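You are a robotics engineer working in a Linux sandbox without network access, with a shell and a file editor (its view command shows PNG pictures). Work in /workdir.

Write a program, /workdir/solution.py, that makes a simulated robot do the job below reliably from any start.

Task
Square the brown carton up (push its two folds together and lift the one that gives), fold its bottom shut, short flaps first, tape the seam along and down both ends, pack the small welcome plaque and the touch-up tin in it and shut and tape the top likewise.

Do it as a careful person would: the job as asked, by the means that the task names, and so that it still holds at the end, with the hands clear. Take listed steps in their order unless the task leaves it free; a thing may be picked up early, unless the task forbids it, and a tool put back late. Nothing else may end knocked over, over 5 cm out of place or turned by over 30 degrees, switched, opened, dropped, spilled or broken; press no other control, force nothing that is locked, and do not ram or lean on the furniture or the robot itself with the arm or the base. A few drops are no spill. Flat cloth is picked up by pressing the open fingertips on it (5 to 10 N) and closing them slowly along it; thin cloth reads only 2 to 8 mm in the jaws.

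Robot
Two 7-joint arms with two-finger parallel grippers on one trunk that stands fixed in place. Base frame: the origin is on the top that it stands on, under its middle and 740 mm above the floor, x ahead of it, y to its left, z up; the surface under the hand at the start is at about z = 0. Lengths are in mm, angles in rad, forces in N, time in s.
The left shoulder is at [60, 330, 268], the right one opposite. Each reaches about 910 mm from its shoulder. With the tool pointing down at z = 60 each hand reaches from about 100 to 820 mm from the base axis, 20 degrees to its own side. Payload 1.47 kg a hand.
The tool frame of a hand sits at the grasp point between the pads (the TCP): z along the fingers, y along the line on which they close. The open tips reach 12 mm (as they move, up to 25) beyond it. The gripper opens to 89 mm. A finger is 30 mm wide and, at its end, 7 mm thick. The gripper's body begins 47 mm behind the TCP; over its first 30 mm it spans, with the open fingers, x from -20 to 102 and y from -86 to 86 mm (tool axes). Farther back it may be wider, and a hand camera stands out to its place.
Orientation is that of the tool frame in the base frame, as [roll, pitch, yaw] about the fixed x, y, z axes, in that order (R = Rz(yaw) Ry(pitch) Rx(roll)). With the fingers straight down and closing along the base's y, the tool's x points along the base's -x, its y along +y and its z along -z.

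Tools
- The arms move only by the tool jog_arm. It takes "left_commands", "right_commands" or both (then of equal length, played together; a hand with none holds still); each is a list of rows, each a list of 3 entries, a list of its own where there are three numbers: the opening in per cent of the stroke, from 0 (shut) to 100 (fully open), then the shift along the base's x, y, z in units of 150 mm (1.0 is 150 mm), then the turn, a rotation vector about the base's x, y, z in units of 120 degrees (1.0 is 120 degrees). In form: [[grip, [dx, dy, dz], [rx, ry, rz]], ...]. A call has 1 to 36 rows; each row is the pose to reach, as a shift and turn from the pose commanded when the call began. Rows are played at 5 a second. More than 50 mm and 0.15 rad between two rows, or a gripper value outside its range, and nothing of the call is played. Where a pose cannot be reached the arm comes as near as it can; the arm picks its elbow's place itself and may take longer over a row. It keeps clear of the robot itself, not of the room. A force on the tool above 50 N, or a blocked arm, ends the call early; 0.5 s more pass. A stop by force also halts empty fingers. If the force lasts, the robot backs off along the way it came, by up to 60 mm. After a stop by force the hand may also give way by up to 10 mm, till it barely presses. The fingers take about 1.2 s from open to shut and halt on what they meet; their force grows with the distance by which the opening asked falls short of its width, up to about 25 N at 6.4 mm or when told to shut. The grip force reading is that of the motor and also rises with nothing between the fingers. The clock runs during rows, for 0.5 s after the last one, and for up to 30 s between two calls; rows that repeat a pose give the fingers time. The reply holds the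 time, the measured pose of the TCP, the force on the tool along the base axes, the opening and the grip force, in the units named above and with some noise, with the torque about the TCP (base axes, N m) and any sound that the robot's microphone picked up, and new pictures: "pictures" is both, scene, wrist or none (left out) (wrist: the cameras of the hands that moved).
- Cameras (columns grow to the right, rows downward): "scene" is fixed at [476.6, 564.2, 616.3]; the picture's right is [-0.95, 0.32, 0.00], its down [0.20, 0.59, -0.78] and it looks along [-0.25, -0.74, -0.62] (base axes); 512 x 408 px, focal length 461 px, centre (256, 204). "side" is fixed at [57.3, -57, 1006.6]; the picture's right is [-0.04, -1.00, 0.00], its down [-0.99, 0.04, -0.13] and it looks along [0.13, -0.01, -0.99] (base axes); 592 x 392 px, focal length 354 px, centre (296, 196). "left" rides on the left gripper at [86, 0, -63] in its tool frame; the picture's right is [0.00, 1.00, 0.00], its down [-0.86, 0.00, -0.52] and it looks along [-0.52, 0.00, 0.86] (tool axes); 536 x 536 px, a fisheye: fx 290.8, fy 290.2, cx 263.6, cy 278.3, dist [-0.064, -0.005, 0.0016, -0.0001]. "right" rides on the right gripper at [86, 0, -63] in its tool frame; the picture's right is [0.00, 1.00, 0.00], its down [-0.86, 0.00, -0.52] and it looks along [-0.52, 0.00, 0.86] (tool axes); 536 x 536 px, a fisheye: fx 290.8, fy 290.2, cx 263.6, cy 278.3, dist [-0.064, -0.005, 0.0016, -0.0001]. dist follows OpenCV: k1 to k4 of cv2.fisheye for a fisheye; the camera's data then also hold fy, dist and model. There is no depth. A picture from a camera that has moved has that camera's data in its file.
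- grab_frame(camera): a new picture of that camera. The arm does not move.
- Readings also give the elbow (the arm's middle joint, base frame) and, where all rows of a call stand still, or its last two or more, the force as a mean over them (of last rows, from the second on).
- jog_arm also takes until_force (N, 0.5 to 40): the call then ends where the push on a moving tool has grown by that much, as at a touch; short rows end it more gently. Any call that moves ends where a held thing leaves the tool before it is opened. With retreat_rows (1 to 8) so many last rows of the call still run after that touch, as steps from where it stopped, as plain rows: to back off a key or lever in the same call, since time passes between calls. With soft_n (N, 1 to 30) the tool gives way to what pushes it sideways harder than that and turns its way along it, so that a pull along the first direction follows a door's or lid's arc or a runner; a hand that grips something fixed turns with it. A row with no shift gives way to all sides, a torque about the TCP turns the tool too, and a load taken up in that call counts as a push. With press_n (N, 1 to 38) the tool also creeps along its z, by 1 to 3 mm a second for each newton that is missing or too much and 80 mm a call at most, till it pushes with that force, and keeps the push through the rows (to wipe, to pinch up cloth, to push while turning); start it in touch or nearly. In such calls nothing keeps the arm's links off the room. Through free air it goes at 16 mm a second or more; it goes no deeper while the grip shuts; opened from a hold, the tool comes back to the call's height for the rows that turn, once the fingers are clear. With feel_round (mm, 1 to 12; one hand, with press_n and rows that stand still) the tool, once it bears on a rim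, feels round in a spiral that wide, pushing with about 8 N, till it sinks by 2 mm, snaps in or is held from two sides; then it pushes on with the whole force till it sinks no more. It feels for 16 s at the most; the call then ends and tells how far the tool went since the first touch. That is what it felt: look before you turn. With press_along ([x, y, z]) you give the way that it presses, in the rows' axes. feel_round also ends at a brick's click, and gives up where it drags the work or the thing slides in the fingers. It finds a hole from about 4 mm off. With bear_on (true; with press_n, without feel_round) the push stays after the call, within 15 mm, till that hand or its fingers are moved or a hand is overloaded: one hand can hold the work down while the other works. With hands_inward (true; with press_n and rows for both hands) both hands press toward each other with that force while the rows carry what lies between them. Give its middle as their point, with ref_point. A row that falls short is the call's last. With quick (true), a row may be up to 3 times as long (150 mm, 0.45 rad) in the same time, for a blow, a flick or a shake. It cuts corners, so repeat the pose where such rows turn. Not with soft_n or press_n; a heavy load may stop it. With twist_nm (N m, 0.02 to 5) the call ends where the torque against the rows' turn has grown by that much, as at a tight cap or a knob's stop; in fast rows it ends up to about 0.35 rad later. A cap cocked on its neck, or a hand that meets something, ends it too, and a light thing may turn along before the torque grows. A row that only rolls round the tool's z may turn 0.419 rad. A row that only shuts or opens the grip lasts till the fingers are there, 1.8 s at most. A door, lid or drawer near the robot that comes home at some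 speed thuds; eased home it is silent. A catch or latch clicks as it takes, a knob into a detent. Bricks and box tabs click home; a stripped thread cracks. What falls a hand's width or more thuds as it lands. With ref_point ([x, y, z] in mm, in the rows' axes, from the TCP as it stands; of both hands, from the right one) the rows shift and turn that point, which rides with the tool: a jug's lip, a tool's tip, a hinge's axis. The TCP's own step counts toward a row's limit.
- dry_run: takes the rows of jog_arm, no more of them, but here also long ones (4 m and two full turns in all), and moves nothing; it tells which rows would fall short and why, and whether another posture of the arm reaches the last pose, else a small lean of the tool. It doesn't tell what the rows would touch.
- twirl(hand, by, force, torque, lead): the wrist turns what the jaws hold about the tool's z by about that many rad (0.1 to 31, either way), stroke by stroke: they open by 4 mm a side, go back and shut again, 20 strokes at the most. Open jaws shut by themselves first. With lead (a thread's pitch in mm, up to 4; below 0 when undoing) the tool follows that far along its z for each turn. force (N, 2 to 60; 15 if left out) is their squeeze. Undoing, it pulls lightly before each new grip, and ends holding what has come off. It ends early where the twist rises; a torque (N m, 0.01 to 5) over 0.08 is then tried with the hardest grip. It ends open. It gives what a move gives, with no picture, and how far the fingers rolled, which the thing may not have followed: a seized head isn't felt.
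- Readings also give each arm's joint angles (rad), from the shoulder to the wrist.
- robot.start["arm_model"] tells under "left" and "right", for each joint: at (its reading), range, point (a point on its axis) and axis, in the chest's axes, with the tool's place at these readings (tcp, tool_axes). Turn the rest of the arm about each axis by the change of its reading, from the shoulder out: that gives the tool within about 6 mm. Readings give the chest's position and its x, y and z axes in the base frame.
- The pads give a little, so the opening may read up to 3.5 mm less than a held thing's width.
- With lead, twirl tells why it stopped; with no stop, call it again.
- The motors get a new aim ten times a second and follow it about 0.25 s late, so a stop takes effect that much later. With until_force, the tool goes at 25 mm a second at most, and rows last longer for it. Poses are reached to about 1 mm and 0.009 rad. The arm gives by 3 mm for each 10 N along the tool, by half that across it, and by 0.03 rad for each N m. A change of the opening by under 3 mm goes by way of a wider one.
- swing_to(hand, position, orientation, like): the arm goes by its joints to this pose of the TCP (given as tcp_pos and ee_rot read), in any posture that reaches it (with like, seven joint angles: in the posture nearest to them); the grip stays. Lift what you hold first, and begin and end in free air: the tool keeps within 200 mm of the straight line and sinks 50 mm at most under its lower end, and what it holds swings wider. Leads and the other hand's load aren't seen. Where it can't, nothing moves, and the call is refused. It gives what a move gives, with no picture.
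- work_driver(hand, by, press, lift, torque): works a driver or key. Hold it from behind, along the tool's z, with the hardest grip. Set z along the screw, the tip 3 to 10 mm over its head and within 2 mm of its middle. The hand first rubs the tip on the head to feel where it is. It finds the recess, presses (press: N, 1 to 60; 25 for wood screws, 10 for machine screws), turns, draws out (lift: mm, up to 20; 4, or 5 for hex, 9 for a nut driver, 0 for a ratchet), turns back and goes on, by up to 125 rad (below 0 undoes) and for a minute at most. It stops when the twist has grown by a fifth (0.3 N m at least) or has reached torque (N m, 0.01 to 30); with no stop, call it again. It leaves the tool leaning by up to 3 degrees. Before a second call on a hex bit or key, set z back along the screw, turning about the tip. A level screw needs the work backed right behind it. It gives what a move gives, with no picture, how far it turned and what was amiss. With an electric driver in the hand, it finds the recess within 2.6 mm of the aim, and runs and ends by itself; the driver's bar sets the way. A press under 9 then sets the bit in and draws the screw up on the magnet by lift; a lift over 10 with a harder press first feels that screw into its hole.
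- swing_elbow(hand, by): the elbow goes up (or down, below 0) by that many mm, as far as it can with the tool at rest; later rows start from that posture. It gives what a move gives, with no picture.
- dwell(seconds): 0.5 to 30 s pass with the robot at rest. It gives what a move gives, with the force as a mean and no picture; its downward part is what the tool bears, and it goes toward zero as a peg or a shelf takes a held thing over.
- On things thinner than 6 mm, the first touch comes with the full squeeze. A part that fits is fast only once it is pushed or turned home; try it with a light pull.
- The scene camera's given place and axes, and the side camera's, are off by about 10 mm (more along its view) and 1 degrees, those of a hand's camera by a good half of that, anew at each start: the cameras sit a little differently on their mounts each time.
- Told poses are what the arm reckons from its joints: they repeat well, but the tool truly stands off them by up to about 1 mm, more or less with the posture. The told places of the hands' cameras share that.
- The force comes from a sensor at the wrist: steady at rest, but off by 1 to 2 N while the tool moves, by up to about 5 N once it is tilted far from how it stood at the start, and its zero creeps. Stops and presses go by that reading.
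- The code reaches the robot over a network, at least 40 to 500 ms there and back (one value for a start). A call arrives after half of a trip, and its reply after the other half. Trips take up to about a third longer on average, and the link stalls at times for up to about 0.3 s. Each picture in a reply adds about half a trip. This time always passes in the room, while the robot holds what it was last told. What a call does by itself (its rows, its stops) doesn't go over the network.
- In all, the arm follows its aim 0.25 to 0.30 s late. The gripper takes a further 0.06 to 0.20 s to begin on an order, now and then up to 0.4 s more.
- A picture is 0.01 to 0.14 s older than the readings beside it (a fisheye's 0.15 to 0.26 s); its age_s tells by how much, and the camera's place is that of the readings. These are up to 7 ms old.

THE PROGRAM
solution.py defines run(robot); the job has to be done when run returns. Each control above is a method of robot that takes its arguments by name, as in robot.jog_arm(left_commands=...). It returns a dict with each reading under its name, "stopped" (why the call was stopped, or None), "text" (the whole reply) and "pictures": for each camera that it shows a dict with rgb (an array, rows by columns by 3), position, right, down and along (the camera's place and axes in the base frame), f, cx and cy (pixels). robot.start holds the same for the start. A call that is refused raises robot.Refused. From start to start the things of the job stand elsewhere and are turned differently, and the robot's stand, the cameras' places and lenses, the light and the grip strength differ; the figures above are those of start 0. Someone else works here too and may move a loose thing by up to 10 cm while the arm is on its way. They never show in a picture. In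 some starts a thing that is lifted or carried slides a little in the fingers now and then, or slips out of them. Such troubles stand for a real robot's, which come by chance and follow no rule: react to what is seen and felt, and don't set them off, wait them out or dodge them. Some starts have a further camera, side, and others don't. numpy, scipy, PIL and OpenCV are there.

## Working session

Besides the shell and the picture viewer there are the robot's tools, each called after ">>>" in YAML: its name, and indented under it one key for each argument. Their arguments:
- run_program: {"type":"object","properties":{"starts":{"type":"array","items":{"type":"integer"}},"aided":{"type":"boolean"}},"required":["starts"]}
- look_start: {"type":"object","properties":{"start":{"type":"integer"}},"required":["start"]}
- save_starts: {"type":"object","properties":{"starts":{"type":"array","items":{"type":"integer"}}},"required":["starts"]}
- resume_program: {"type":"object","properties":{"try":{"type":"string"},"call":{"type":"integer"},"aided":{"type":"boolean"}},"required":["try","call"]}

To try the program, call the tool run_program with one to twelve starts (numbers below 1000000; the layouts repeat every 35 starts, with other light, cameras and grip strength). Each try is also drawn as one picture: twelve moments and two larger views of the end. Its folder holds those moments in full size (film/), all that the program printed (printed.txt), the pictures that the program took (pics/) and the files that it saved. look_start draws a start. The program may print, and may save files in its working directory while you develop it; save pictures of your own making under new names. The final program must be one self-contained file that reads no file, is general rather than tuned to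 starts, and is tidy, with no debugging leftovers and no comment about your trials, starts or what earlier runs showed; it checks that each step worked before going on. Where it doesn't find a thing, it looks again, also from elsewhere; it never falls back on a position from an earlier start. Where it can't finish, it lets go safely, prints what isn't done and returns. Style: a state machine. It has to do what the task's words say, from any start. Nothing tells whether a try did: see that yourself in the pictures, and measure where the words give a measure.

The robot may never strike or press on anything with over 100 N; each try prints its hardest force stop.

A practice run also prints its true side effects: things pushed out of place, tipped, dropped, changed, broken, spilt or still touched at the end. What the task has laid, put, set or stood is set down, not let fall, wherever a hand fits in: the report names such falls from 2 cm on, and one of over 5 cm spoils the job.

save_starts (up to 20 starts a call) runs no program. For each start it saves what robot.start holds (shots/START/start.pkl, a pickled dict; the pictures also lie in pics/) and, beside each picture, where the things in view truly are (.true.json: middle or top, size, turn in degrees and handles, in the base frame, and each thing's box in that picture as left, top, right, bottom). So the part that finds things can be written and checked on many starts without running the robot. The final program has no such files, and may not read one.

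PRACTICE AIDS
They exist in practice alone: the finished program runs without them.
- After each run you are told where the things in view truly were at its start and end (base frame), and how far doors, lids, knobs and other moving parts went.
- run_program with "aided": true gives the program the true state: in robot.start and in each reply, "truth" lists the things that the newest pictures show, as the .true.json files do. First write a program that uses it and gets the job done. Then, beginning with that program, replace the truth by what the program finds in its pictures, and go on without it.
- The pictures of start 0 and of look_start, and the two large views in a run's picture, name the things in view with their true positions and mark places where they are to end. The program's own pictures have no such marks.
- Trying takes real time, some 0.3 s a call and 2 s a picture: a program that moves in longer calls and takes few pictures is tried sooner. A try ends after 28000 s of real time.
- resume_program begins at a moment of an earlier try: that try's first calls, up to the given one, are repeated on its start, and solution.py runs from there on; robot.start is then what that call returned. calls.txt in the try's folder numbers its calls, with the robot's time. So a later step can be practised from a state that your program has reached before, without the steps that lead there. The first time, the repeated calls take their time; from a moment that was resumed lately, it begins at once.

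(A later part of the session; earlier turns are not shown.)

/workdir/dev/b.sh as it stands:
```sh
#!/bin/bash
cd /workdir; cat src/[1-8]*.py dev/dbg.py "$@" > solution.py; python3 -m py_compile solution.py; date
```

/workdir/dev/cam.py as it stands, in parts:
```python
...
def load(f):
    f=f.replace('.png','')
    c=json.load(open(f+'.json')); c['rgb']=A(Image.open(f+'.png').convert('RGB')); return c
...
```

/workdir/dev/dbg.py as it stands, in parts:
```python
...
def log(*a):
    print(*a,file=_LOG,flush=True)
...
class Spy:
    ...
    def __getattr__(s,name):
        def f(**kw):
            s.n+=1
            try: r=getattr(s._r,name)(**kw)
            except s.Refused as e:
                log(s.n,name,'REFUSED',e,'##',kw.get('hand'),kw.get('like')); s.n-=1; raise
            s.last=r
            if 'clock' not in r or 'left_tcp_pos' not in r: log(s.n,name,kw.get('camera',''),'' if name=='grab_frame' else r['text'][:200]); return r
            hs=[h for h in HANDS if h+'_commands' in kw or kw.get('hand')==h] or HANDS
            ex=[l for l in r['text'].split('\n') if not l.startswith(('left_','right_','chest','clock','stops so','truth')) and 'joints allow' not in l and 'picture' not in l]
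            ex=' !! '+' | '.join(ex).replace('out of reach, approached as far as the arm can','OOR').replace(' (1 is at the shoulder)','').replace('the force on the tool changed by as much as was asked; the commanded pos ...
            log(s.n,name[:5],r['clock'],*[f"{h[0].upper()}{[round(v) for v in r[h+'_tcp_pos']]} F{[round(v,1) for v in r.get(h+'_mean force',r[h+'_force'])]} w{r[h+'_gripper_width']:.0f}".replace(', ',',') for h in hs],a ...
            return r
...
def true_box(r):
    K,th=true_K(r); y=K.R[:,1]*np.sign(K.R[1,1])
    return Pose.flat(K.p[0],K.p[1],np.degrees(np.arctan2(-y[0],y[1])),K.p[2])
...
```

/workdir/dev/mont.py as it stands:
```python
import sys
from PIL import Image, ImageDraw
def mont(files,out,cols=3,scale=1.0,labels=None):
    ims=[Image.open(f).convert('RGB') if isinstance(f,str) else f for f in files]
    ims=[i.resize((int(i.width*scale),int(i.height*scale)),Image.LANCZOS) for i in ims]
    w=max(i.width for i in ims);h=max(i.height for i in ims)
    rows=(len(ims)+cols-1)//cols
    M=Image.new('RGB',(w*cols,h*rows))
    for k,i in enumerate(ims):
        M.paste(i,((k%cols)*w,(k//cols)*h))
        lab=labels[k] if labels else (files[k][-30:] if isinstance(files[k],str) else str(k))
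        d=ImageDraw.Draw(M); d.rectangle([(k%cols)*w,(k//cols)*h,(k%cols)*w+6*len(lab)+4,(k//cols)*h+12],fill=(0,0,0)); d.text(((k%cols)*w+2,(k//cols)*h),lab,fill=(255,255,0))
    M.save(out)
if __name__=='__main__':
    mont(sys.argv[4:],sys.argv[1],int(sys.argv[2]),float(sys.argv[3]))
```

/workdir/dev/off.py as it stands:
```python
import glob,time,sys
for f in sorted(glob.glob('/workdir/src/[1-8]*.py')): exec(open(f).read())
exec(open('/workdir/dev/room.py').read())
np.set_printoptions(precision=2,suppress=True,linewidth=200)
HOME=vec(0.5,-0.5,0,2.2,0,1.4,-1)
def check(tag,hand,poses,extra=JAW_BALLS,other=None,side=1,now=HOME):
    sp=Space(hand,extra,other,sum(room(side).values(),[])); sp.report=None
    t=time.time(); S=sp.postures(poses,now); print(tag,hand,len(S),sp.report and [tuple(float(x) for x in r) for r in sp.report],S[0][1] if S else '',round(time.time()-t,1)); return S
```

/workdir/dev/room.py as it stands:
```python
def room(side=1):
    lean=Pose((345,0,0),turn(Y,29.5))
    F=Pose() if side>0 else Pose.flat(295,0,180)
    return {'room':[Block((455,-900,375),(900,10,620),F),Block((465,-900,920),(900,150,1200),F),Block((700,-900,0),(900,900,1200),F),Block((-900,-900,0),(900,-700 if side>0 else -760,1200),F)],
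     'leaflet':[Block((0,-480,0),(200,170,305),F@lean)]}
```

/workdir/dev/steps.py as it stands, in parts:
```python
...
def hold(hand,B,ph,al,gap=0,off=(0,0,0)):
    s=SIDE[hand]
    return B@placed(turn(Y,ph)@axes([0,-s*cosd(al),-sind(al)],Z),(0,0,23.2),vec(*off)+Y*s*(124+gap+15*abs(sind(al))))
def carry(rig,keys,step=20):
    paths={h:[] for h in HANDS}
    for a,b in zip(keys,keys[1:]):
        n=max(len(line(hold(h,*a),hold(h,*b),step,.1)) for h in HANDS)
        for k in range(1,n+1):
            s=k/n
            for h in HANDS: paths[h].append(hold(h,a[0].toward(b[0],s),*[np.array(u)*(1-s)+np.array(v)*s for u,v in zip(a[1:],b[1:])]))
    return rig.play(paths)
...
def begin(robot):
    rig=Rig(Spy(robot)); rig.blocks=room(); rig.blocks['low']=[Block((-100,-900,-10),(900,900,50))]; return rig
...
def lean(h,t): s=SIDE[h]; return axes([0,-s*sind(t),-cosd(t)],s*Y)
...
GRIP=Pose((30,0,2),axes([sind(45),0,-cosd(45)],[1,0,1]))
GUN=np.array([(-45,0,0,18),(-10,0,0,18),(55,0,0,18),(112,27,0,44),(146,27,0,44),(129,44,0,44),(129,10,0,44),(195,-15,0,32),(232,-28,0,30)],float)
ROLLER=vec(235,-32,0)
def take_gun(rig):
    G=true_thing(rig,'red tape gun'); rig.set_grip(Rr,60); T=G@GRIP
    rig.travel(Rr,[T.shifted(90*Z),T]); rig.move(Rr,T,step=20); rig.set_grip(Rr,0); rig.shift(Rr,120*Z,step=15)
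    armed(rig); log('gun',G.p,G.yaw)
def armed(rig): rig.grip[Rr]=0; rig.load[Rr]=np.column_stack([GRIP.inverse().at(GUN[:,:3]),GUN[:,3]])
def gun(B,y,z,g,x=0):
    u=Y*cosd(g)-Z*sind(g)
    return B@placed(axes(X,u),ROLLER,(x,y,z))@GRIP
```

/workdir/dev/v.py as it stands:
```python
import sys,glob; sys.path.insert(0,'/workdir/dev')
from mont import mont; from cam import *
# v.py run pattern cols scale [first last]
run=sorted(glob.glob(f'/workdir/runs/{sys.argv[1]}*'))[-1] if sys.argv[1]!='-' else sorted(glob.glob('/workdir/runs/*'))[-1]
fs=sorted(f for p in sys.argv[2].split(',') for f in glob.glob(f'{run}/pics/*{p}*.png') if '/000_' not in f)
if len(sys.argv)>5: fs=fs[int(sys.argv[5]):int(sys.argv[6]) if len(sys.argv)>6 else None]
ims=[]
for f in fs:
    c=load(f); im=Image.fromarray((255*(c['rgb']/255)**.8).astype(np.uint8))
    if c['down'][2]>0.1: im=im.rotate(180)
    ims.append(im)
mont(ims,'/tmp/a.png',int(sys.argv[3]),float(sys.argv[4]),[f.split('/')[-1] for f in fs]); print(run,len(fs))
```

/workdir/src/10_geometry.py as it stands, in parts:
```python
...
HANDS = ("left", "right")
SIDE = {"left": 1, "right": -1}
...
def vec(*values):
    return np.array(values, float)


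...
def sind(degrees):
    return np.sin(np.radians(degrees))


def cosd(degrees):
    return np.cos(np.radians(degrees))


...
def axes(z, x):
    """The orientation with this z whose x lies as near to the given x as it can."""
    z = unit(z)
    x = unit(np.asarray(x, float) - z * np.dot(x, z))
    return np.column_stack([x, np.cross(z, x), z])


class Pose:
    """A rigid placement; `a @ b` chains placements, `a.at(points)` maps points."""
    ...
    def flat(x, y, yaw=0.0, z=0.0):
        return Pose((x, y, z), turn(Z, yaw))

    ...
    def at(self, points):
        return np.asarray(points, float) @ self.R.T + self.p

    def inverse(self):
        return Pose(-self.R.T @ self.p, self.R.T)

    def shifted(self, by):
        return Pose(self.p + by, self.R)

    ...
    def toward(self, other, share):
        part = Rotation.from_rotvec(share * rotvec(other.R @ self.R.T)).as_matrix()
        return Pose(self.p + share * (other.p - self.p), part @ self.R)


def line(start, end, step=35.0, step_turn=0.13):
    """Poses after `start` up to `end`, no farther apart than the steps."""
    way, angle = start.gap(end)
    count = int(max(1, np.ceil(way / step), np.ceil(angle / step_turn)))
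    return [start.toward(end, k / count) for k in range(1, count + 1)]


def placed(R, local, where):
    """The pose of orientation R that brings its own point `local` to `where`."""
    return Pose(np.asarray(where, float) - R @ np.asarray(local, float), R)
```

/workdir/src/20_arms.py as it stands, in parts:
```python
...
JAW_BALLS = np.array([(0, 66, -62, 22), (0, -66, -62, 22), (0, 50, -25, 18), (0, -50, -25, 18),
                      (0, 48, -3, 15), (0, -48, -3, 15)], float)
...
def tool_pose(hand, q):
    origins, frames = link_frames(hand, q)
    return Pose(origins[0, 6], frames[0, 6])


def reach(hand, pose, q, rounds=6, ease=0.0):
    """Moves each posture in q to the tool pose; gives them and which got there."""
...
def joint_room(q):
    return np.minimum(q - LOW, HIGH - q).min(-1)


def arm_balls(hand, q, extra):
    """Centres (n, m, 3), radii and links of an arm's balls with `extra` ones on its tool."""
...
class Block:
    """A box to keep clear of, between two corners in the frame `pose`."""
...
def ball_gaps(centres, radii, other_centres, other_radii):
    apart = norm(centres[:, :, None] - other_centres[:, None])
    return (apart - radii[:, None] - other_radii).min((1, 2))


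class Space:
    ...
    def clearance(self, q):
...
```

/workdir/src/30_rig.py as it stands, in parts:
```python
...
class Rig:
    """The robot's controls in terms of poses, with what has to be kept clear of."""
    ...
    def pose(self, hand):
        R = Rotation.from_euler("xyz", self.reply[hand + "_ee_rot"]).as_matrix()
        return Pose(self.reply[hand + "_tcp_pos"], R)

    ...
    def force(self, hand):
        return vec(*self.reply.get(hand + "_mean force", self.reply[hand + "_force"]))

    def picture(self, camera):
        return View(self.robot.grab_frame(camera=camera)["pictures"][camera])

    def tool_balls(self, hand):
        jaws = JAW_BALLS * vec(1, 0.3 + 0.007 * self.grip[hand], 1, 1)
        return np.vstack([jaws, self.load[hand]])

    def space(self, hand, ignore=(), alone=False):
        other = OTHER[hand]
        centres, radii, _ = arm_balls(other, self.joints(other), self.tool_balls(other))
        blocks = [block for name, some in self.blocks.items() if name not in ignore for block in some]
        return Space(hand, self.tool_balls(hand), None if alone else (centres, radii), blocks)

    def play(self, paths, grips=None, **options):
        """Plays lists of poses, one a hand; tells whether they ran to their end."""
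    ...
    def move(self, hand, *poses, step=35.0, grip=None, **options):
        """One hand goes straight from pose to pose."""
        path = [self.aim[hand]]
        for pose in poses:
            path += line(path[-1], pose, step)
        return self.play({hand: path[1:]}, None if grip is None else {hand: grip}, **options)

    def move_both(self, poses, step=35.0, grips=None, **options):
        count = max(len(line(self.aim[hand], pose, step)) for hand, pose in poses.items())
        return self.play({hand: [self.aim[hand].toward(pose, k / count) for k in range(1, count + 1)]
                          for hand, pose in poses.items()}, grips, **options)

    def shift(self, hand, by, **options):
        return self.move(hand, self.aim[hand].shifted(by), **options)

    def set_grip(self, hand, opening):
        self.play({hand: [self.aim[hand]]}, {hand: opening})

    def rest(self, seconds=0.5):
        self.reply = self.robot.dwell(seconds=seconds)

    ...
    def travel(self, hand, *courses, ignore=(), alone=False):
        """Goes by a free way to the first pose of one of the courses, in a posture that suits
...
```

```bash
cd /workdir && cat > /tmp/t.py <<'E'
exec(open('/workdir/dev/off.py').read()); exec(open('/workdir/dev/steps.py').read())
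ex=np.vstack([JAW_BALLS*vec(1,.3,1,1),np.column_stack([GRIP.inverse().at(GUN[:,:3]),GUN[:,3]])])
for bx,by,a in ((240,50,-15),(250,90,-20),(280,120,-25)):
  B=Pose.flat(bx,by,a,137); print(bx,by,a)
  H=lambda z,y=100:B@placed(axes([0,-sind(45),-cosd(45)],-Y),(-15,0,12),(0,y,z))
  S=check('hold',L,[H(50)]); 
  if not S: continue
  c,r,_=arm_balls(L,S[0][1],JAW_BALLS)
  for K in (((0,130,55),(0,65,55),(-136,65,45),(-136,-30,45),(-136,-30,70)),):
    check(f'  ',Rr,[gun(B,*k) for k in K],ex); check(f'   L',Rr,[gun(B,*k) for k in K],ex,(c,r))
E
python3 /tmp/t.py; cat > /tmp/p.py <<'E'
import pickle,numpy as np,cv2
T=pickle.load(open('/workdir/dev/truth.pkl','rb'))
im=np.full((800,1200,3),255,np.uint8)
def px(x,y): return (int(500-y),int(750-x))
for x in range(0,800,100): cv2.line(im,px(x,-700),px(x,500),(220,220,220)); cv2.putText(im,str(x),px(x,495),0,.4,(0,0,0))
for y in range(-700,500,100): cv2.line(im,px(-50,y),px(750,y),(220,220,220)); cv2.putText(im,str(y),px(-45,y),0,.4,(0,0,0))
for k in (T if isinstance(T,dict) else range(len(T))):
    t=T[k].get('carton leaflet')
    if not t or k in (16,27): continue
    a=np.radians(t['yaw']); u=np.array([np.cos(a),np.sin(a)]); v=np.array([-u[1],u[0]]); c=np.array(t['centre'][:2])
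    P=[c+i*u*210+j*v*96.5 for i,j in((1,1),(1,-1),(-1,-1),(-1,1))]
    cv2.polylines(im,[np.array([px(*p) for p in P])],True,(200,0,0)); cv2.putText(im,str(k),px(*P[2]),0,.4,(0,0,255))
for c,r in (((0,0),52),((60,330),63),((60,-330),63)): cv2.circle(im,px(*c),r,(0,0,0))
cv2.imwrite('/tmp/a.png',cv2.resize(im,None,fx=.75,fy=.75,interpolation=cv2.INTER_AREA))
E
python3 /tmp/p.py
```

```text
240 50 -15
hold left 29 [(0.51, 60.0, 0.0), (0.63, 86.0, 0.0)] [-0.69 -0.06  0.65  2.54 -2.27 -1.15  0.68] 0.0
   right 27 [(0.45, 48.0, 0.14), (0.46, 48.0, 0.14)] [ 0.12 -0.47  0.2   2.07  0.97  1.94  0.46] 0.1
   L right 27 [(0.45, 24.0, 0.14), (0.46, 24.0, 0.14)] [ 0.12 -0.47  0.2   2.07  0.97  1.94  0.46] 0.2
250 90 -20
hold left 29 [(0.41, 92.0, 0.0), (0.4, 92.0, 0.0)] [ 0.29 -0.59 -0.28  2.75  0.62  1.28 -2.13] 0.0
   right 28 [(0.35, 54.0, 0.13), (0.35, 59.0, 0.13)] [ 0.01 -0.49  0.36  2.08  1.08  1.85  0.53] 0.1
   L right 28 [(0.37, 24.0, 0.13), (0.37, 24.0, 0.13)] [-0.31 -0.57  0.56  2.06  1.18  2.    0.47] 0.2
280 120 -25
hold left 30 [(0.58, 69.0, 0.0), (0.57, 69.0, 0.0)] [ 0.65 -0.46 -0.69  2.58  0.46  1.28 -2.16] 0.0
   right 29 [(0.34, 50.0, 0.13), (0.33, 50.0, 0.13)] [-0.34 -0.53  0.64  2.03  1.22  1.87  0.55] 0.1
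   L right 29 [(0.4, 23.0, 0.14), (0.34, 24.0, 0.13)] [-1.07 -1.01  0.81  2.01  1.65  2.49  0.47] 0.1
```

View /tmp/a.png

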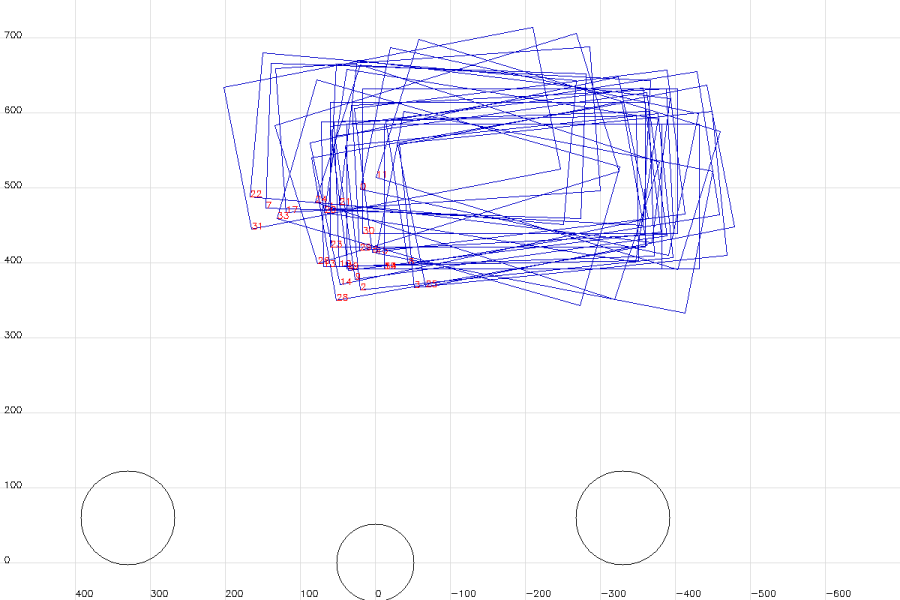

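```bash
cd /workdir && cat > dev/e3.py <<'E'
def run(robot):
    rig=begin(robot); del rig.blocks['low']; B=true_box(rig.reply); armed(rig); rig.grip[L]=100
    H=lambda B,z,t,y=100:B@placed(axes([0,-sind(t),-cosd(t)],-Y),(-15,0,12),(0,y,z))
    rig.move(L,H(B,47,45),step=5)
    G=Pose.flat(240,50,-15,137); rig.move(L,*[H(B.toward(G,k/15),47,45) for k in range(1,16)])
    B=true_box(rig.reply); rig.blocks['box']=[Block((-89,-124,-140),(89,124,70),B)]
    rig.travel(Rr,[gun(B,0,130,55),gun(B,0,65,55),gun(B,-136,65,45),gun(B,-136,-30,45),gun(B,-136,-30,70)],ignore=['box'])
    rig.move(Rr,gun(B,0,90,55)); rig.picture('left')
    rig.move(Rr,gun(B,0,55,55),step=3,until_force=10); rig.picture('left'); rig.picture('right')
    z=(B.inverse()@rig.aim[Rr]@GRIP.inverse()).at(ROLLER); log('roller',z); z=z[2]
    for y in (-20,-50,-80): rig.move(Rr,gun(B,y,z,55),step=5)
    rig.picture('left'); rig.picture('right'); rig.picture('scene')
E
dev/b.sh dev/room.py dev/steps.py dev/e3.py
```

```text
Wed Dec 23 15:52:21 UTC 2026
```

>>> resume_program:
  try: "027_start5"
  call: 129
  aided: true

```text
start 5: the program crashed; ended at 285 s after 2 calls; force stops 0; side effects: carton back bottom is still touched; carton front bottom is still touched; tape gun is still touched; picture: runs/028_start5/film.png
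truly, at the start (base frame, mm): brown carton middle [148.0, -137.0, 2.0], turned -90.0 degrees; small welcome plaque middle [69.0, 184.0, 10.0], turned -168.0 degrees; brown carton inside top [103.0, -137.0, 89.0], turned -90.0 degrees; touch-up tin middle [134.0, 91.0, 23.0], turned 104.0 degrees; carton leaflet middle [488.0, -222.0, 133.0], turned -90.0 degrees; brown carton back top flap middle [242.0, -307.0, 12.0], turned to 0.0 degrees (shut 90.0, open 0.0); brown carton left top flap middle [238.0, -102.0, 9.0], turned to 0.0 degrees (shut 90.0, open 0.0); brown carton front top flap middle [242.0, -137.0, 2.0], turned to 0.0 degrees (shut 90.0, open 0.0); red tape gun middle [168.0, -582.0, 29.0], turned 0.0 degrees; brown carton back wall middle [148.0, -307.0, 12.0], turned to 178.0 degrees (shut 90.0, open 0.0); brown carton left wall middle [148.0, -102.0, 9.0], turned to 2.0 degrees (shut 90.0, open 0.0)
truly, at the end (base frame, mm): brown carton middle [159.0, 57.0, 154.0], turned -93.0 degrees; small welcome plaque middle [558.0, 256.0, 10.0], turned 180.0 degrees; brown carton inside top [247.0, 60.0, 196.0], turned -93.0 degrees; touch-up tin middle [410.0, 275.0, 23.0], turned 45.0 degrees; brown carton left bottom flap middle [249.0, 135.0, 185.0], turned to 90.7 degrees (shut 90.0, open 0.0); brown carton left wall middle [251.0, 170.0, 132.0], turned to 87.7 degrees (shut 90.0, open 0.0); red tape gun middle [168.0, -581.0, 149.0], turned 0.0 degrees; brown carton back bottom flap middle [290.0, 52.0, 202.0], turned to 90.3 degrees (shut 90.0, open 0.0); brown carton front bottom flap middle [203.0, 63.0, 202.0], turned to 90.3 degrees (shut 90.0, open 0.0); brown carton back wall middle [332.0, 42.0, 151.0], turned to 92.3 degrees (shut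 90.0, open 0.0); brown carton left top flap middle [249.0, 156.0, 44.0], turned to -0.8 degrees (shut 90.0, open 0.0); brown carton right bottom flap middle [244.0, -21.0, 210.0], turned to 91.8 degrees (shut 90.0, open 0.0); brown carton back top flap middle [318.0, 27.0, 60.0], turned to 14.9 degrees (shut 90.0, open 0.0); brown carton front top flap middle [155.0, 42.0, 61.0], turned to -1.6 degrees (shut 90.0, open 0.0); brown carton right wall middle [239.0, -70.0, 172.0], turned to 87.7 degrees (shut 90.0, open 0.0); brown carton right top flap middle [236.0, -85.0, 84.0], turned to 0.0 degrees (shut 90.0, open 0.0)
truly, parts that move: brown carton back top flap turns from 90 (shut) to 0 (open) degrees: 0 at the start, 0 to 14.9 on the way, 14.9 at the end; brown carton left top flap turns from 90 (shut) to 0 (open) degrees: 0 at the start, -0.8 to 0 on the way, -0.8 at the end; brown carton front top flap turns from 90 (shut) to 0 (open) degrees: 0 at the start, -1.6 to 1 on the way, -1.6 at the end; brown carton back wall turns from 90 (shut) to 0 (open) degrees: 178 at the start, 87.9 to 178 on the way, 92.3 at the end; brown carton left wall turns from 90 (shut) to 0 (open) degrees: 2 at the start, 2 to 92.1 on the way, 87.7 at the end; brown carton left bottom flap turns from 90 (shut) to 0 (open) degrees: 71.7 at the start, 71.7 to 163.3 on the way, 90.7 at the end; brown carton right bottom flap turns from 90 (shut) to 0 (open) degrees: 78 at the start, 78 to 164.2 on the way, 91.8 at the end; brown carton front bottom flap turns from 90 (shut) to 0 (open) degrees: 0.2 at the start, 0.1 to 90.3 on the way, 90.3 at the end
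Traceback (most recent call last):
  File "solution.py", line 638, in run
    rig.travel(Rr,[gun(B,0,130,55),gun(B,0,65,55),gun(B,-136,65,45),gun(B,-136,-30,45),gun(B,-136,-30,70)],ignore=['box'])
    ~~~~~~~~~~^^^^^^^^^^^^^^^^^^^^^^^^^^^^^^^^^^^^^^^^^^^^^^^^^^^^^^^^^^^^^^^^^^^^^^^^^^^^^^^^^^^^^^^^^^^^^^^^^^^^^^^^^^^^
  File "solution.py", line 426, in travel
    raise Trouble(f"the {hand} arm finds no way to {courses[0][0].p.round()}")
<run_path>.Trouble: the right arm finds no way to [243. -42. 469.]
```

```bash
cd /workdir && python3 dev/l.py; python3 dev/v.py - scene,right,left 3 0.9
```

```text
15:53 028_start5 calls 131
130 281.2 L[230,105,205] F[-0.2,-2.0,16.8] w92 W=88 bB=90 fB=90 lB=91 rB=92 K[247,11,139] p90 r-1 y11
131 285.1 L[260,146,206] F[-12.7,1.2,26.1] w89 W=88 bB=90 fB=90 lB=91 rB=92 bT=15 K[245,50,152] p91 r-9 y-3Traceback (most recent call last):
  File "/workdir/dev/v.py", line 12, in <module>
    mont(ims,'/tmp/a.png',int(sys.argv[3]),float(sys.argv[4]),[f.split('/')[-1] for f in fs]); print(run,len(fs))
    ~~~~^^^^^^^^^^^^^^^^^^^^^^^^^^^^^^^^^^^^^^^^^^^^^^^^^^^^^^^^^^^^^^^^^^^^^^^^^^^^^^^^^^^^^
  File "/workdir/dev/mont.py", line 6, in mont
    w=max(i.width for i in ims);h=max(i.height for i in ims)
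ValueError: max() iterable argument is empty
```

View /tmp/a.png

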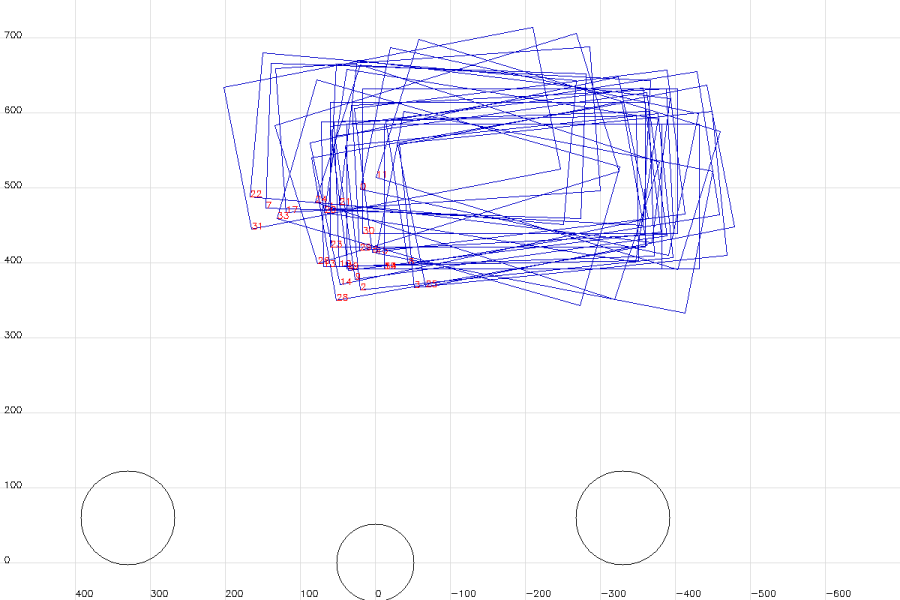

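```bash
cd /workdir && sed -i 's/^ims=\[\]/ims=[]\nif not fs: Image.new("RGB",(20,20)).save("\/tmp\/a.png"); print("no pictures"); sys.exit()/' dev/v.py && cat >> dev/steps.py <<'E'
def shift_box(rig,G,ph=315):
    rig.move_both(rig.aim,grips={L:50,Rr:50}); B=true_box(rig.reply)
    rig.blocks['box']=[Block((-89,-124,-140),(89,124,120),B)]
    K=[(B,ph,15,25),(B,ph,15,-3),(B.shifted(10*Z),ph,15,-3),(G.shifted(10*Z),ph,15,-3),(G,ph,15,-3),(G,ph,15,25)]
    for h in HANDS: rig.travel(h,[hold(h,*k) for k in K],ignore=['box','low'],alone=True)
    carry(rig,K[:2],5); carry(rig,K[1:5],10); carry(rig,K[4:],5)
E
cat > dev/e3.py <<'E'
def run(robot):
    rig=begin(robot); del rig.blocks['low']
    shift_box(rig,Pose.flat(250,90,-20,137)); B=true_box(rig.reply); rig.blocks['box']=[Block((-89,-124,-140),(89,124,115),B)]
    H=lambda B,z,t,y=85:B@placed(axes([0,-sind(t),-cosd(t)],-Y),(-15,0,12),(0,y,z))
    rig.travel(Rr,[Pose((200,-560,250),axes(-Z,X))]); take_gun(rig)
    rig.set_grip(L,100); rig.travel(L,[H(B,135,45),H(B,50,45)],ignore=['box']); rig.move(L,H(B,105,45)); rig.move(L,H(B,47,45),step=6)
    B=true_box(rig.reply); rig.blocks['box']=[Block((-89,-124,-140),(89,124,70),B)]
    rig.travel(Rr,[gun(B,-15,130,50),gun(B,-15,65,50),gun(B,-136,65,45),gun(B,-136,-30,45),gun(B,-136,-30,70)],ignore=['box'])
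    rig.move(Rr,gun(B,-15,90,50)); rig.picture('left')
    rig.move(Rr,gun(B,-15,55,50),step=3,until_force=10); rig.picture('left'); rig.picture('right')
    z=(B.inverse()@rig.aim[Rr]@GRIP.inverse()).at(ROLLER); log('roller',z); z=z[2]
    for y in (-30,-60,-90): rig.move(Rr,gun(B,y,z,50),step=5)
    rig.picture('left'); rig.picture('right'); rig.picture('scene')
E
dev/b.sh dev/room.py dev/steps.py dev/e3.py
```

```text
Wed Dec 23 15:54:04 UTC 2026
```

>>> resume_program:
  try: "027_start5"
  call: 114
  aided: true

```text
start 5: the program crashed; ended at 252 s after 1 calls; force stops 0; side effects: none; picture: runs/029_start5/film.png
truly, at the start (base frame, mm): brown carton middle [148.0, -137.0, 2.0], turned -90.0 degrees; small welcome plaque middle [69.0, 184.0, 10.0], turned -168.0 degrees; brown carton inside top [103.0, -137.0, 89.0], turned -90.0 degrees; touch-up tin middle [134.0, 91.0, 23.0], turned 104.0 degrees; carton leaflet middle [488.0, -222.0, 133.0], turned -90.0 degrees; brown carton back top flap middle [242.0, -307.0, 12.0], turned to 0.0 degrees (shut 90.0, open 0.0); brown carton left top flap middle [238.0, -102.0, 9.0], turned to 0.0 degrees (shut 90.0, open 0.0); brown carton front top flap middle [242.0, -137.0, 2.0], turned to 0.0 degrees (shut 90.0, open 0.0); red tape gun middle [168.0, -582.0, 29.0], turned 0.0 degrees; brown carton back wall middle [148.0, -307.0, 12.0], turned to 178.0 degrees (shut 90.0, open 0.0); brown carton left wall middle [148.0, -102.0, 9.0], turned to 2.0 degrees (shut 90.0, open 0.0)
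truly, at the end (base frame, mm): brown carton middle [161.0, -6.0, 137.0], turned -79.0 degrees; small welcome plaque middle [558.0, 256.0, 10.0], turned 180.0 degrees; brown carton inside top [246.0, 11.0, 181.0], turned -79.0 degrees; touch-up tin middle [410.0, 275.0, 23.0], turned 45.0 degrees; brown carton front bottom flap middle [190.0, 0.0, 219.0], turned to 42.7 degrees (shut 90.0, open 0.0); brown carton back bottom flap middle [304.0, 15.0, 219.0], turned to 43.0 degrees (shut 90.0, open 0.0); brown carton left bottom flap middle [230.0, 85.0, 183.0], turned to 90.7 degrees (shut 90.0, open 0.0); brown carton right bottom flap middle [263.0, -69.0, 182.0], turned to 91.9 degrees (shut 90.0, open 0.0); brown carton right wall middle [270.0, -112.0, 137.0], turned to 87.7 degrees (shut 90.0, open 0.0); brown carton left wall middle [224.0, 127.0, 137.0], turned to 87.7 degrees (shut 90.0, open 0.0); brown carton back wall middle [333.0, 21.0, 137.0], turned to 92.3 degrees (shut 90.0, open 0.0); brown carton right top flap middle [270.0, -112.0, 47.0], turned to 0.0 degrees (shut 90.0, open 0.0); brown carton left top flap middle [224.0, 127.0, 47.0], turned to 0.0 degrees (shut 90.0, open 0.0); brown carton front top flap middle [162.0, -5.0, 43.0], turned to 1.0 degrees (shut 90.0, open 0.0); brown carton back top flap middle [332.0, 21.0, 43.0], turned to 0.0 degrees (shut 90.0, open 0.0); carton leaflet middle [488.0, -222.0, 133.0], turned -90.0 degrees
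truly, parts that move: brown carton back top flap turns from 90 (shut) to 0 (open) degrees: 0 at the start, 0 to 0.4 on the way, 0 at the end; brown carton left top flap turns from 90 (shut) to 0 (open) degrees: 0 at the start, 0 to 0 on the way, 0 at the end; brown carton front top flap turns from 90 (shut) to 0 (open) degrees: 0 at the start, 0 to 1 on the way, 1 at the end; brown carton back wall turns from 90 (shut) to 0 (open) degrees: 178 at the start, 87.9 to 178 on the way, 92.3 at the end; brown carton left wall turns from 90 (shut) to 0 (open) degrees: 2 at the start, 2 to 92.1 on the way, 87.7 at the end; brown carton left bottom flap turns from 90 (shut) to 0 (open) degrees: 71.7 at the start, 71.7 to 163.3 on the way, 90.7 at the end; brown carton right bottom flap turns from 90 (shut) to 0 (open) degrees: 78 at the start, 78 to 164.2 on the way, 91.9 at the end; brown carton front bottom flap turns from 90 (shut) to 0 (open) degrees: 0.2 at the start, 0.1 to 83.5 on the way, 42.7 at the end
Traceback (most recent call last):
  File "solution.py", line 640, in run
    shift_box(rig,Pose.flat(250,90,-20,137)); B=true_box(rig.reply); rig.blocks['box']=[Block((-89,-124,-140),(89,124,115),B)]
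    ~~~~~~~~~^^^^^^^^^^^^^^^^^^^^^^^^^^^^^^^
  File "solution.py", line 636, in shift_box
    for h in HANDS: rig.travel(h,[hold(h,*k) for k in K],ignore=['box','low'],alone=True)
                    ~~~~~~~~~~^^^^^^^^^^^^^^^^^^^^^^^^^^^^^^^^^^^^^^^^^^^^^^^^^^^^^^^^^^^
  File "solution.py", line 426, in travel
    raise Trouble(f"the {hand} arm finds no way to {courses[0][0].p.round()}")
<run_path>.Trouble: the left arm finds no way to [209. 179. 141.]
```

```bash
cd /workdir && python3 dev/l.py; python3 dev/v.py - scene,right,left 3 0.9
```

```text
15:55 029_start5 calls 115
115 251.5 L[304,137,338] w44 R[190,-122,338] w44 W=88 bB=43 fB=43 lB=91 rB=92 K[247,7,137] p90 y11
no pictures
```

View /tmp/a.png

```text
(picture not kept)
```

```bash
cd /workdir && cat > dev/mock.py <<'E'
exec(open('/workdir/dev/off.py').read())
def log(*a): print(*a)
class Mock:
    """kinematic stand-in for the robot: reports reach, joint room and arm-arm / room clearance"""
    class Refused(Exception): pass
    def __init__(s,qL=(0.222,0.339,0.459,1.562,-0.154,1.281,-2.44),qR=(1.23,-0.92,-0.674,2.244,-0.522,1.679,-2.424),quiet=True):
        s.q={'left':vec(*qL),'right':vec(*qR)}; s.w={h:88.8 for h in HANDS}; s.t=0; s.n=0; s.rig=None; s.quiet=quiet; s.start=s.reply()
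    def reply(s):
        r={'stopped':None,'text':'','clock':s.t,'pictures':{}}
        for h in HANDS:
            P=tool_pose(h,s.q[h]); r.update({h+'_tcp_pos':P.p,h+'_ee_rot':Rotation.from_matrix(P.R).as_euler('xyz'),h+'_joint angles':s.q[h],h+'_gripper_width':s.w[h],h+'_force':(0,0,0)})
        return r
    def jog_arm(s,**kw):
        s.n+=1; hs=[h for h in HANDS if h+'_commands' in kw]; P0={h:tool_pose(h,s.q[h]) for h in hs}; worst={h:[9,999,999,True] for h in hs}
        for k in range(len(kw[hs[0]+'_commands'])):
            s.t+=.2
            for h in hs:
                g,d,r=kw[h+'_commands'][k]; s.w[h]=g*.888
                q,ok=reach(h,Pose(P0[h].p+150*vec(*d),Rotation.from_rotvec(np.radians(120)*vec(*r)).as_matrix()@P0[h].R),s.q[h],12); s.q[h]=q[0]; worst[h][3]&=ok[0]
            for h in hs:
                w=worst[h]; w[0]=min(w[0],joint_room(s.q[h])); sp=s.rig.space(h,['box','low'],True); w[1]=min(w[1],sp.clearance(s.q[h])[0])
                c,r,_=arm_balls(h,s.q[h],s.rig.tool_balls(h)); w[2]=min(w[2],ball_gaps(c,r,*s.rig.space(h).other)[0])
        s.t+=1
        for h,w in worst.items():
            if not s.quiet or w[0]<.15 or w[1]<10 or w[2]<15 or not w[3]:
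                import traceback; fr=[f for f in traceback.extract_stack() if f.name not in('play','move','move_both','shift','jog_arm','set_grip','<module>')]
                print('  ',s.n,'/'.join(f'{f.name}:{f.lineno}' for f in fr[-2:]),h,tool_pose(h,s.q[h]).p.round(),'room %.2f clear %.0f arms %.0f'%tuple(w[:3]),'' if w[3] else 'UNREACHED')
        return s.reply()
    def swing_to(s,hand,like,**kw): s.n+=1; s.t+=2.5; s.q[hand]=vec(*like); return s.reply()
    def dwell(s,seconds): s.t+=seconds; return s.reply()
def mock_rig(**kw):
    m=Mock(**kw); rig=Rig(m); m.rig=rig; rig.blocks=room(); rig.picture=lambda c:None; return rig
E
cat > /tmp/t.py <<'E'
exec(open('/workdir/dev/mock.py').read()); exec(open('/workdir/dev/steps.py').read())
B=Pose.flat(247,7,11,137); G=Pose.flat(250,90,-20,137)
for ph in (315,360,30):
  for al in (15,35):
    K=[(B,ph,al,25),(B,ph,al,-3),(G,ph,al,-3),(G,ph,al,25)]
    for h in HANDS: check(f'{ph} {al}',h,[hold(h,*k) for k in K])
E
python3 /tmp/t.py
```

```text
315 15 left 0 [(0.17, -22.0, 0.16), (0.14, -31.0, 0.18)]  0.0
315 15 right 0 [(0.03, -77.0, 0.42), (-1.0, -75.0, 0.3)]  0.0
315 35 left 0 None  0.0
315 35 right 0 [(-1.0, -21.0, 0.69), (-1.0, -66.0, 0.66)]  0.0
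360 15 left 3 [(0.18, 18.0, 0.17), (0.16, 20.0, 0.15)] [ 1.55 -0.77 -2.57  2.94 -2.45 -0.7   0.02] 0.0
360 15 right 0 [(0.03, -57.0, 0.35), (0.02, -64.0, 0.37)]  0.0
360 35 left 2 [(0.04, 32.0, 0.22), (0.03, 31.0, 0.16)] [ 0.81 -0.34 -1.49  3.04 -2.34 -0.76  0.4 ] 0.0
360 35 right 0 [(-1.0, 19.0, 0.41), (-1.0, 20.0, 0.46)]  0.0
30 15 left 9 [(0.3, 40.0, 0.15), (0.26, 37.0, 0.17)] [ 1.71 -0.8  -2.54  2.82 -2.46 -0.79  0.64] 0.0
30 15 right 0 [(0.08, -60.0, 0.31), (0.09, -60.0, 0.3)]  0.0
30 35 left 9 [(0.17, 60.0, 0.16), (0.11, 60.0, 0.16)] [ 1.8  -0.4  -2.25  2.77 -2.41 -0.9   0.96] 0.0
30 35 right 0 [(0.01, 1.0, 0.71), (0.1, -42.0, 0.38)]  0.0
```

```bash
cd /workdir && python3 - <<'E'
s=open('dev/steps.py').read()
a=s.index('def shift_box')
s=s[:a]+'''def shift_box(rig,G):
    rig.move_both(rig.aim,grips={L:100,Rr:100}); B=true_box(rig.reply)
    rig.blocks['box']=[Block((-89,-124,-140),(89,124,120),B)]
    P=lambda h,B,gap:B@placed(lean(h,33),(-15,0,12),(0,SIDE[h]*(124+gap),25))
    for h in HANDS: rig.travel(h,[P(h,B,30).shifted(60*Z),P(h,B,30),P(h,B,0),P(h,G,0),P(h,G,30)],ignore=['box','low'],alone=True)
    rig.move_both({h:P(h,B,25) for h in HANDS}); rig.move_both({h:P(h,B,-2) for h in HANDS},step=5)
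    rig.play({h:[P(h,B.toward(G,k/14).shifted(6*Z),-2) for k in range(15)]+[P(h,G,-2)] for h in HANDS})
    rig.move_both({h:P(h,G,30) for h in HANDS},step=10); rig.move_both({h:P(h,G,30).shifted(80*Z) for h in HANDS})
'''
open('dev/steps.py','w').write(s)
E
cat > /tmp/t.py <<'E'
exec(open('/workdir/dev/mock.py').read()); exec(open('/workdir/dev/steps.py').read()); exec(open('/workdir/dev/e3.py').read())
Bs=[Pose.flat(247,7,11,137)]
true_box=lambda r:Bs.pop() if Bs else Pose.flat(250,90,-20,137)
true_thing=lambda rig,n:Pose.flat(74,-599,0,29)
def begin(r): rig=mock_rig(); rig.blocks['low']=[]; return rig
run(None)
E
python3 /tmp/t.py && dev/b.sh dev/room.py dev/steps.py dev/e3.py
```

```text
   1 run:3/shift_box:116 left [525.  10. 255.] room 0.61 clear -46 arms 213 
gun [  74. -599.   29.] 0.0
roller [ -0. -15.  55.]
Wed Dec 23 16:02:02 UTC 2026
```

>>> resume_program:
  try: "027_start5"
  call: 114
  aided: true

```text
start 5: the program ran to its end; ended at 342 s after 44 calls; force stops 0; side effects: carton back bottom is still touched; carton front bottom is still touched; tape gun is still touched; picture: runs/030_start5/film.png
truly, at the start (base frame, mm): brown carton middle [148.0, -137.0, 2.0], turned -90.0 degrees; small welcome plaque middle [69.0, 184.0, 10.0], turned -168.0 degrees; brown carton inside top [103.0, -137.0, 89.0], turned -90.0 degrees; touch-up tin middle [134.0, 91.0, 23.0], turned 104.0 degrees; carton leaflet middle [488.0, -222.0, 133.0], turned -90.0 degrees; brown carton back top flap middle [242.0, -307.0, 12.0], turned to 0.0 degrees (shut 90.0, open 0.0); brown carton left top flap middle [238.0, -102.0, 9.0], turned to 0.0 degrees (shut 90.0, open 0.0); brown carton front top flap middle [242.0, -137.0,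 2.0], turned to 0.0 degrees (shut 90.0, open 0.0); red tape gun middle [168.0, -582.0, 29.0], turned 0.0 degrees; brown carton back wall middle [148.0, -307.0, 12.0], turned to 178.0 degrees (shut 90.0, open 0.0); brown carton left wall middle [148.0, -102.0, 9.0], turned to 2.0 degrees (shut 90.0, open 0.0)
truly, at the end (base frame, mm): brown carton middle [169.0, 119.0, 136.0], turned -110.0 degrees; small welcome plaque middle [558.0, 256.0, 10.0], turned 180.0 degrees; brown carton inside top [251.0, 90.0, 181.0], turned -110.0 degrees; touch-up tin middle [410.0, 275.0, 23.0], turned 45.0 degrees; brown carton left bottom flap middle [278.0, 164.0, 183.0], turned to 90.8 degrees (shut 90.0, open 0.0); brown carton left wall middle [292.0, 204.0, 137.0], turned to 89.8 degrees (shut 90.0, open 0.0); red tape gun middle [202.0, -43.0, 342.0], turned 71.0 degrees; brown carton back bottom flap middle [292.0, 75.0, 188.0], turned to 89.4 degrees (shut 90.0, open 0.0); brown carton front bottom flap middle [210.0, 104.0, 188.0], turned to 89.4 degrees (shut 90.0, open 0.0); brown carton back wall middle [333.0, 60.0, 137.0], turned to 90.2 degrees (shut 90.0, open 0.0); brown carton right bottom flap middle [225.0, 15.0, 182.0], turned to 91.9 degrees (shut 90.0, open 0.0); brown carton front top flap middle [170.0, 119.0, 43.0], turned to 0.5 degrees (shut 90.0, open 0.0); brown carton right wall middle [210.0, -25.0, 136.0], turned to 89.8 degrees (shut 90.0, open 0.0); brown carton right top flap middle [210.0, -25.0, 47.0], turned to 0.0 degrees (shut 90.0, open 0.0); carton leaflet middle [488.0, -222.0, 133.0], turned -90.0 degrees
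truly, parts that move: brown carton back top flap turns from 90 (shut) to 0 (open) degrees: 0 at the start, 0 to 0 on the way, 0 at the end; brown carton left top flap turns from 90 (shut) to 0 (open) degrees: 0 at the start, 0 to 0 on the way, 0 at the end; brown carton front top flap turns from 90 (shut) to 0 (open) degrees: 0 at the start, 0 to 1 on the way, 0.5 at the end; brown carton back wall turns from 90 (shut) to 0 (open) degrees: 178 at the start, 89.8 to 178 on the way, 90.2 at the end; brown carton left wall turns from 90 (shut) to 0 (open) degrees: 2 at the start, 2 to 90.2 on the way, 89.8 at the end; brown carton front bottom flap turns from 90 (shut) to 0 (open) degrees: 42.7 at the start, 42.7 to 89.7 on the way, 89.4 at the end; brown carton back bottom flap turns from 90 (shut) to 0 (open) degrees: 43 at the start, 42.9 to 89.8 on the way, 89.4 at the end; brown carton left bottom flap turns from 90 (shut) to 0 (open) degrees: 90.7 at the start, 90.7 to 90.8 on the way, 90.8 at the end
```

```bash
cd /workdir && python3 dev/l.py; python3 dev/v.py - scene,right,left 3 0.9
```

```text
16:05 030_start5 calls 158
115 251.9 L[304,137,338] w89 R[190,-122,338] w89 W=88 bB=43 fB=43 lB=91 rB=92 K[247,7,137] p90 y11
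124 273.1 L[214,173,163] w89 R[279,-158,164] w89 
125 275.2 L[220,147,164] F[-1.5,5.4,-0.6] w89 R[275,-133,164] F[1.2,-5.4,0.1] w89 W=90 bB=43 fB=43 lB=91 rB=92 K[247,7,137] p90 y11
126 279.3 L[300,224,165] F[1.6,4.1,0.4] w89 R[201,-45,164] F[-1.3,-3.1,2.7] w89 W=90 bB=43 fB=43 lB=91 rB=92 K[250,90,137] p90 y-20
127 281.0 L[310,253,164] w89 R[191,-73,164] w89 
128 282.5 L[309,252,244] w89 R[190,-73,244] w89 
135 302.8 R[200,-560,250] w53 
137 306.8 R[104,-599,31] w53 
138 308.7 R[104,-599,31] w22 
139 311.3 R[104,-599,151] F[0.1,0.5,-4.7] w22 
gun [ 74. -599. 29.] 0.0
140 312.3 L[309,253,244] w89 
144 320.8 L[279,168,261] w89 
145 323.6 L[279,167,207] F[-1.0,-2.4,12.2] w91 W=90 bB=88 fB=89 lB=91 rB=92 K[251,91,137] p90 y-20
146 swing 325.9 R[226,-446,369] F[-0.4,0.1,-4.2] w22 W=90 bB=89 fB=89 lB=91 rB=92 K[251,91,137] p90 y-20
147 swing 328.1 R[211,-25,445] F[-0.2,0.0,-3.3] w22 W=90 bB=90 fB=90 lB=91 rB=92 K[252,91,137] p90 y-20
148 329.3 R[211,-25,404] F[0.0,0.5,-3.6] w22 W=90 bB=90 fB=90 lB=91 rB=92 K[252,90,137] p90 y-20
149 pic left 
150 333.3 R[212,-27,376] w22 W=90 bB=90 fB=90 lB=91 rB=92 K[251,89,137] p90 y-20 !! heard: rip | stopped in row 12 (right hand): touch
151 pic left 
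152 pic right 
roller [ 2.57 -10.24 64.5 ]
153 335.8 R[207,-40,380] F[-0.6,0.4,-2.9] w22 
154 337.9 R[196,-67,380] w22 W=90 bB=90 fB=90 lB=91 rB=92 K[251,89,136] p90 y-20
155 340.1 R[186,-95,379] w22 W=90 bB=89 fB=89 lB=91 rB=92 K[251,89,136] p90 y-20
156 pic left 
157 pic right 
158 pic scene 
/workdir/runs/030_start5 6
```

View /tmp/a.png

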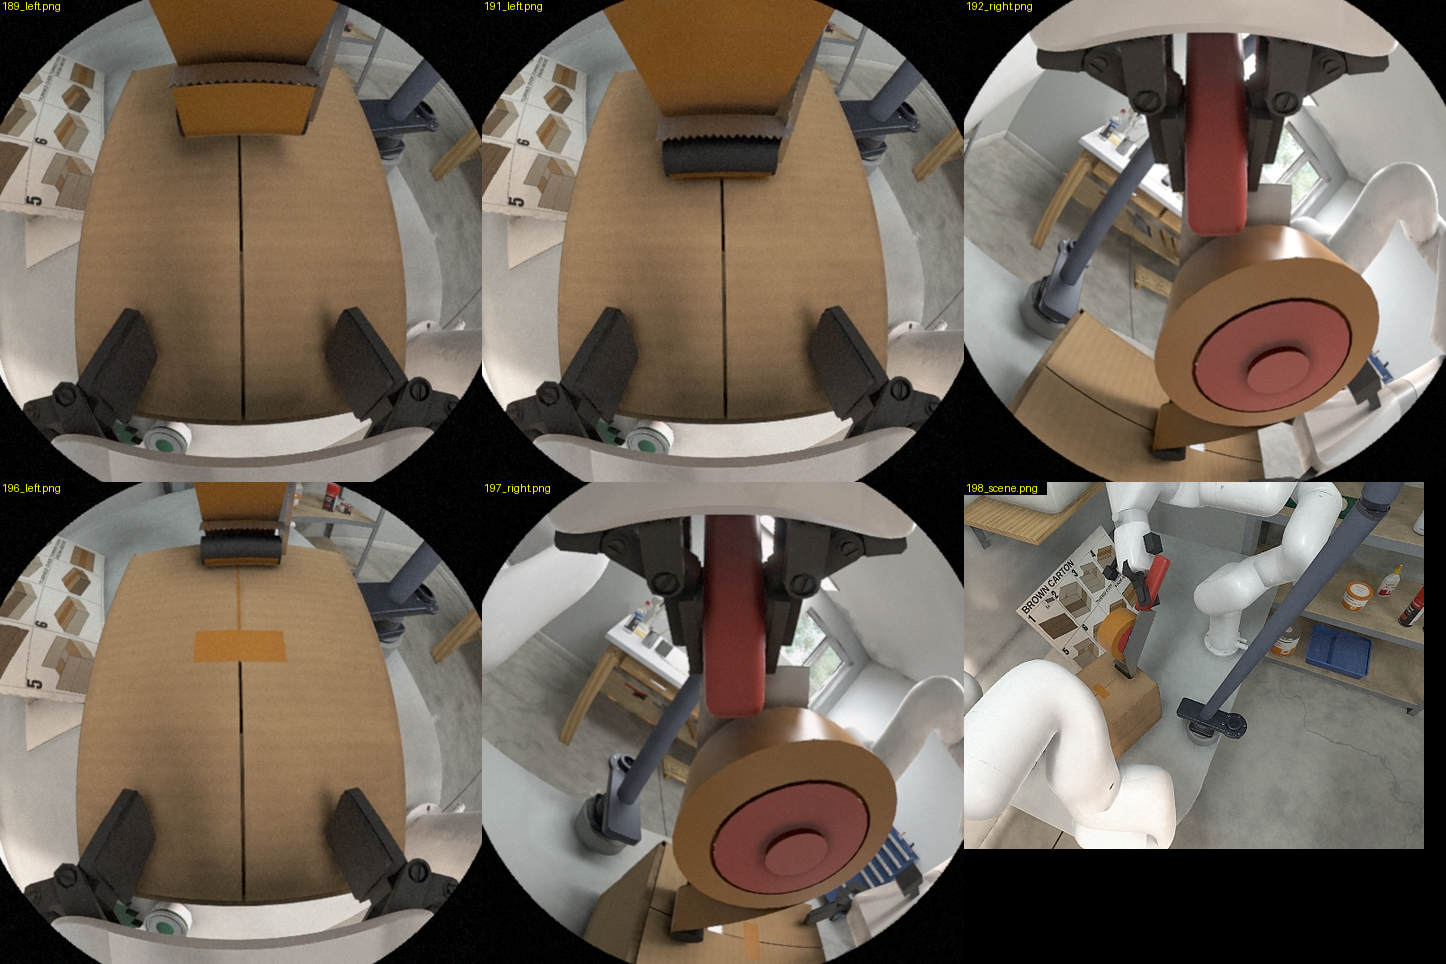

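```bash
cd /workdir && cat > dev/e3.py <<'E'
def run(robot):
    rig=begin(robot); del rig.blocks['low']; B=true_box(rig.reply); armed(rig); rig.grip[L]=100
    def rl(): log('roller',(B.inverse()@rig.pose(Rr)@GRIP.inverse()).at(ROLLER),rig.force(Rr)@B.R,vec(*rig.reply['right_wrist_torque'])@B.R)
    rl(); rig.move(Rr,gun(B,-90,61,50),step=2); rl(); rig.move(Rr,gun(B,-122,61,45),step=5); rl(); rig.picture('left')
    rig.move(Rr,*[gun(B,-124-10*sind(a),52+10*cosd(a),45-a/9) for a in range(0,91,15)]); rl()
    rig.move(Rr,gun(B,-133,20,35),step=5); rl(); rig.move(Rr,gun(B,-133,-25,35),step=5); rl(); rig.picture('right')
    for g in (45,52,58,64,70):
        rig.move(Rr,gun(B,-133-max(0,(26*sind(g)-14*cosd(g))-12.5),-25,g)); rl()
    rig.picture('right')
    rig.move(Rr,gun(B,-175,-25,60),step=5); rl(); rig.picture('right'); rig.picture('left')
    rig.shift(L,70*Z,step=7); rig.rest(2); rig.picture('left')
E
dev/b.sh dev/room.py dev/steps.py dev/e3.py
```

```text
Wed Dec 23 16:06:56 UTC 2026
```

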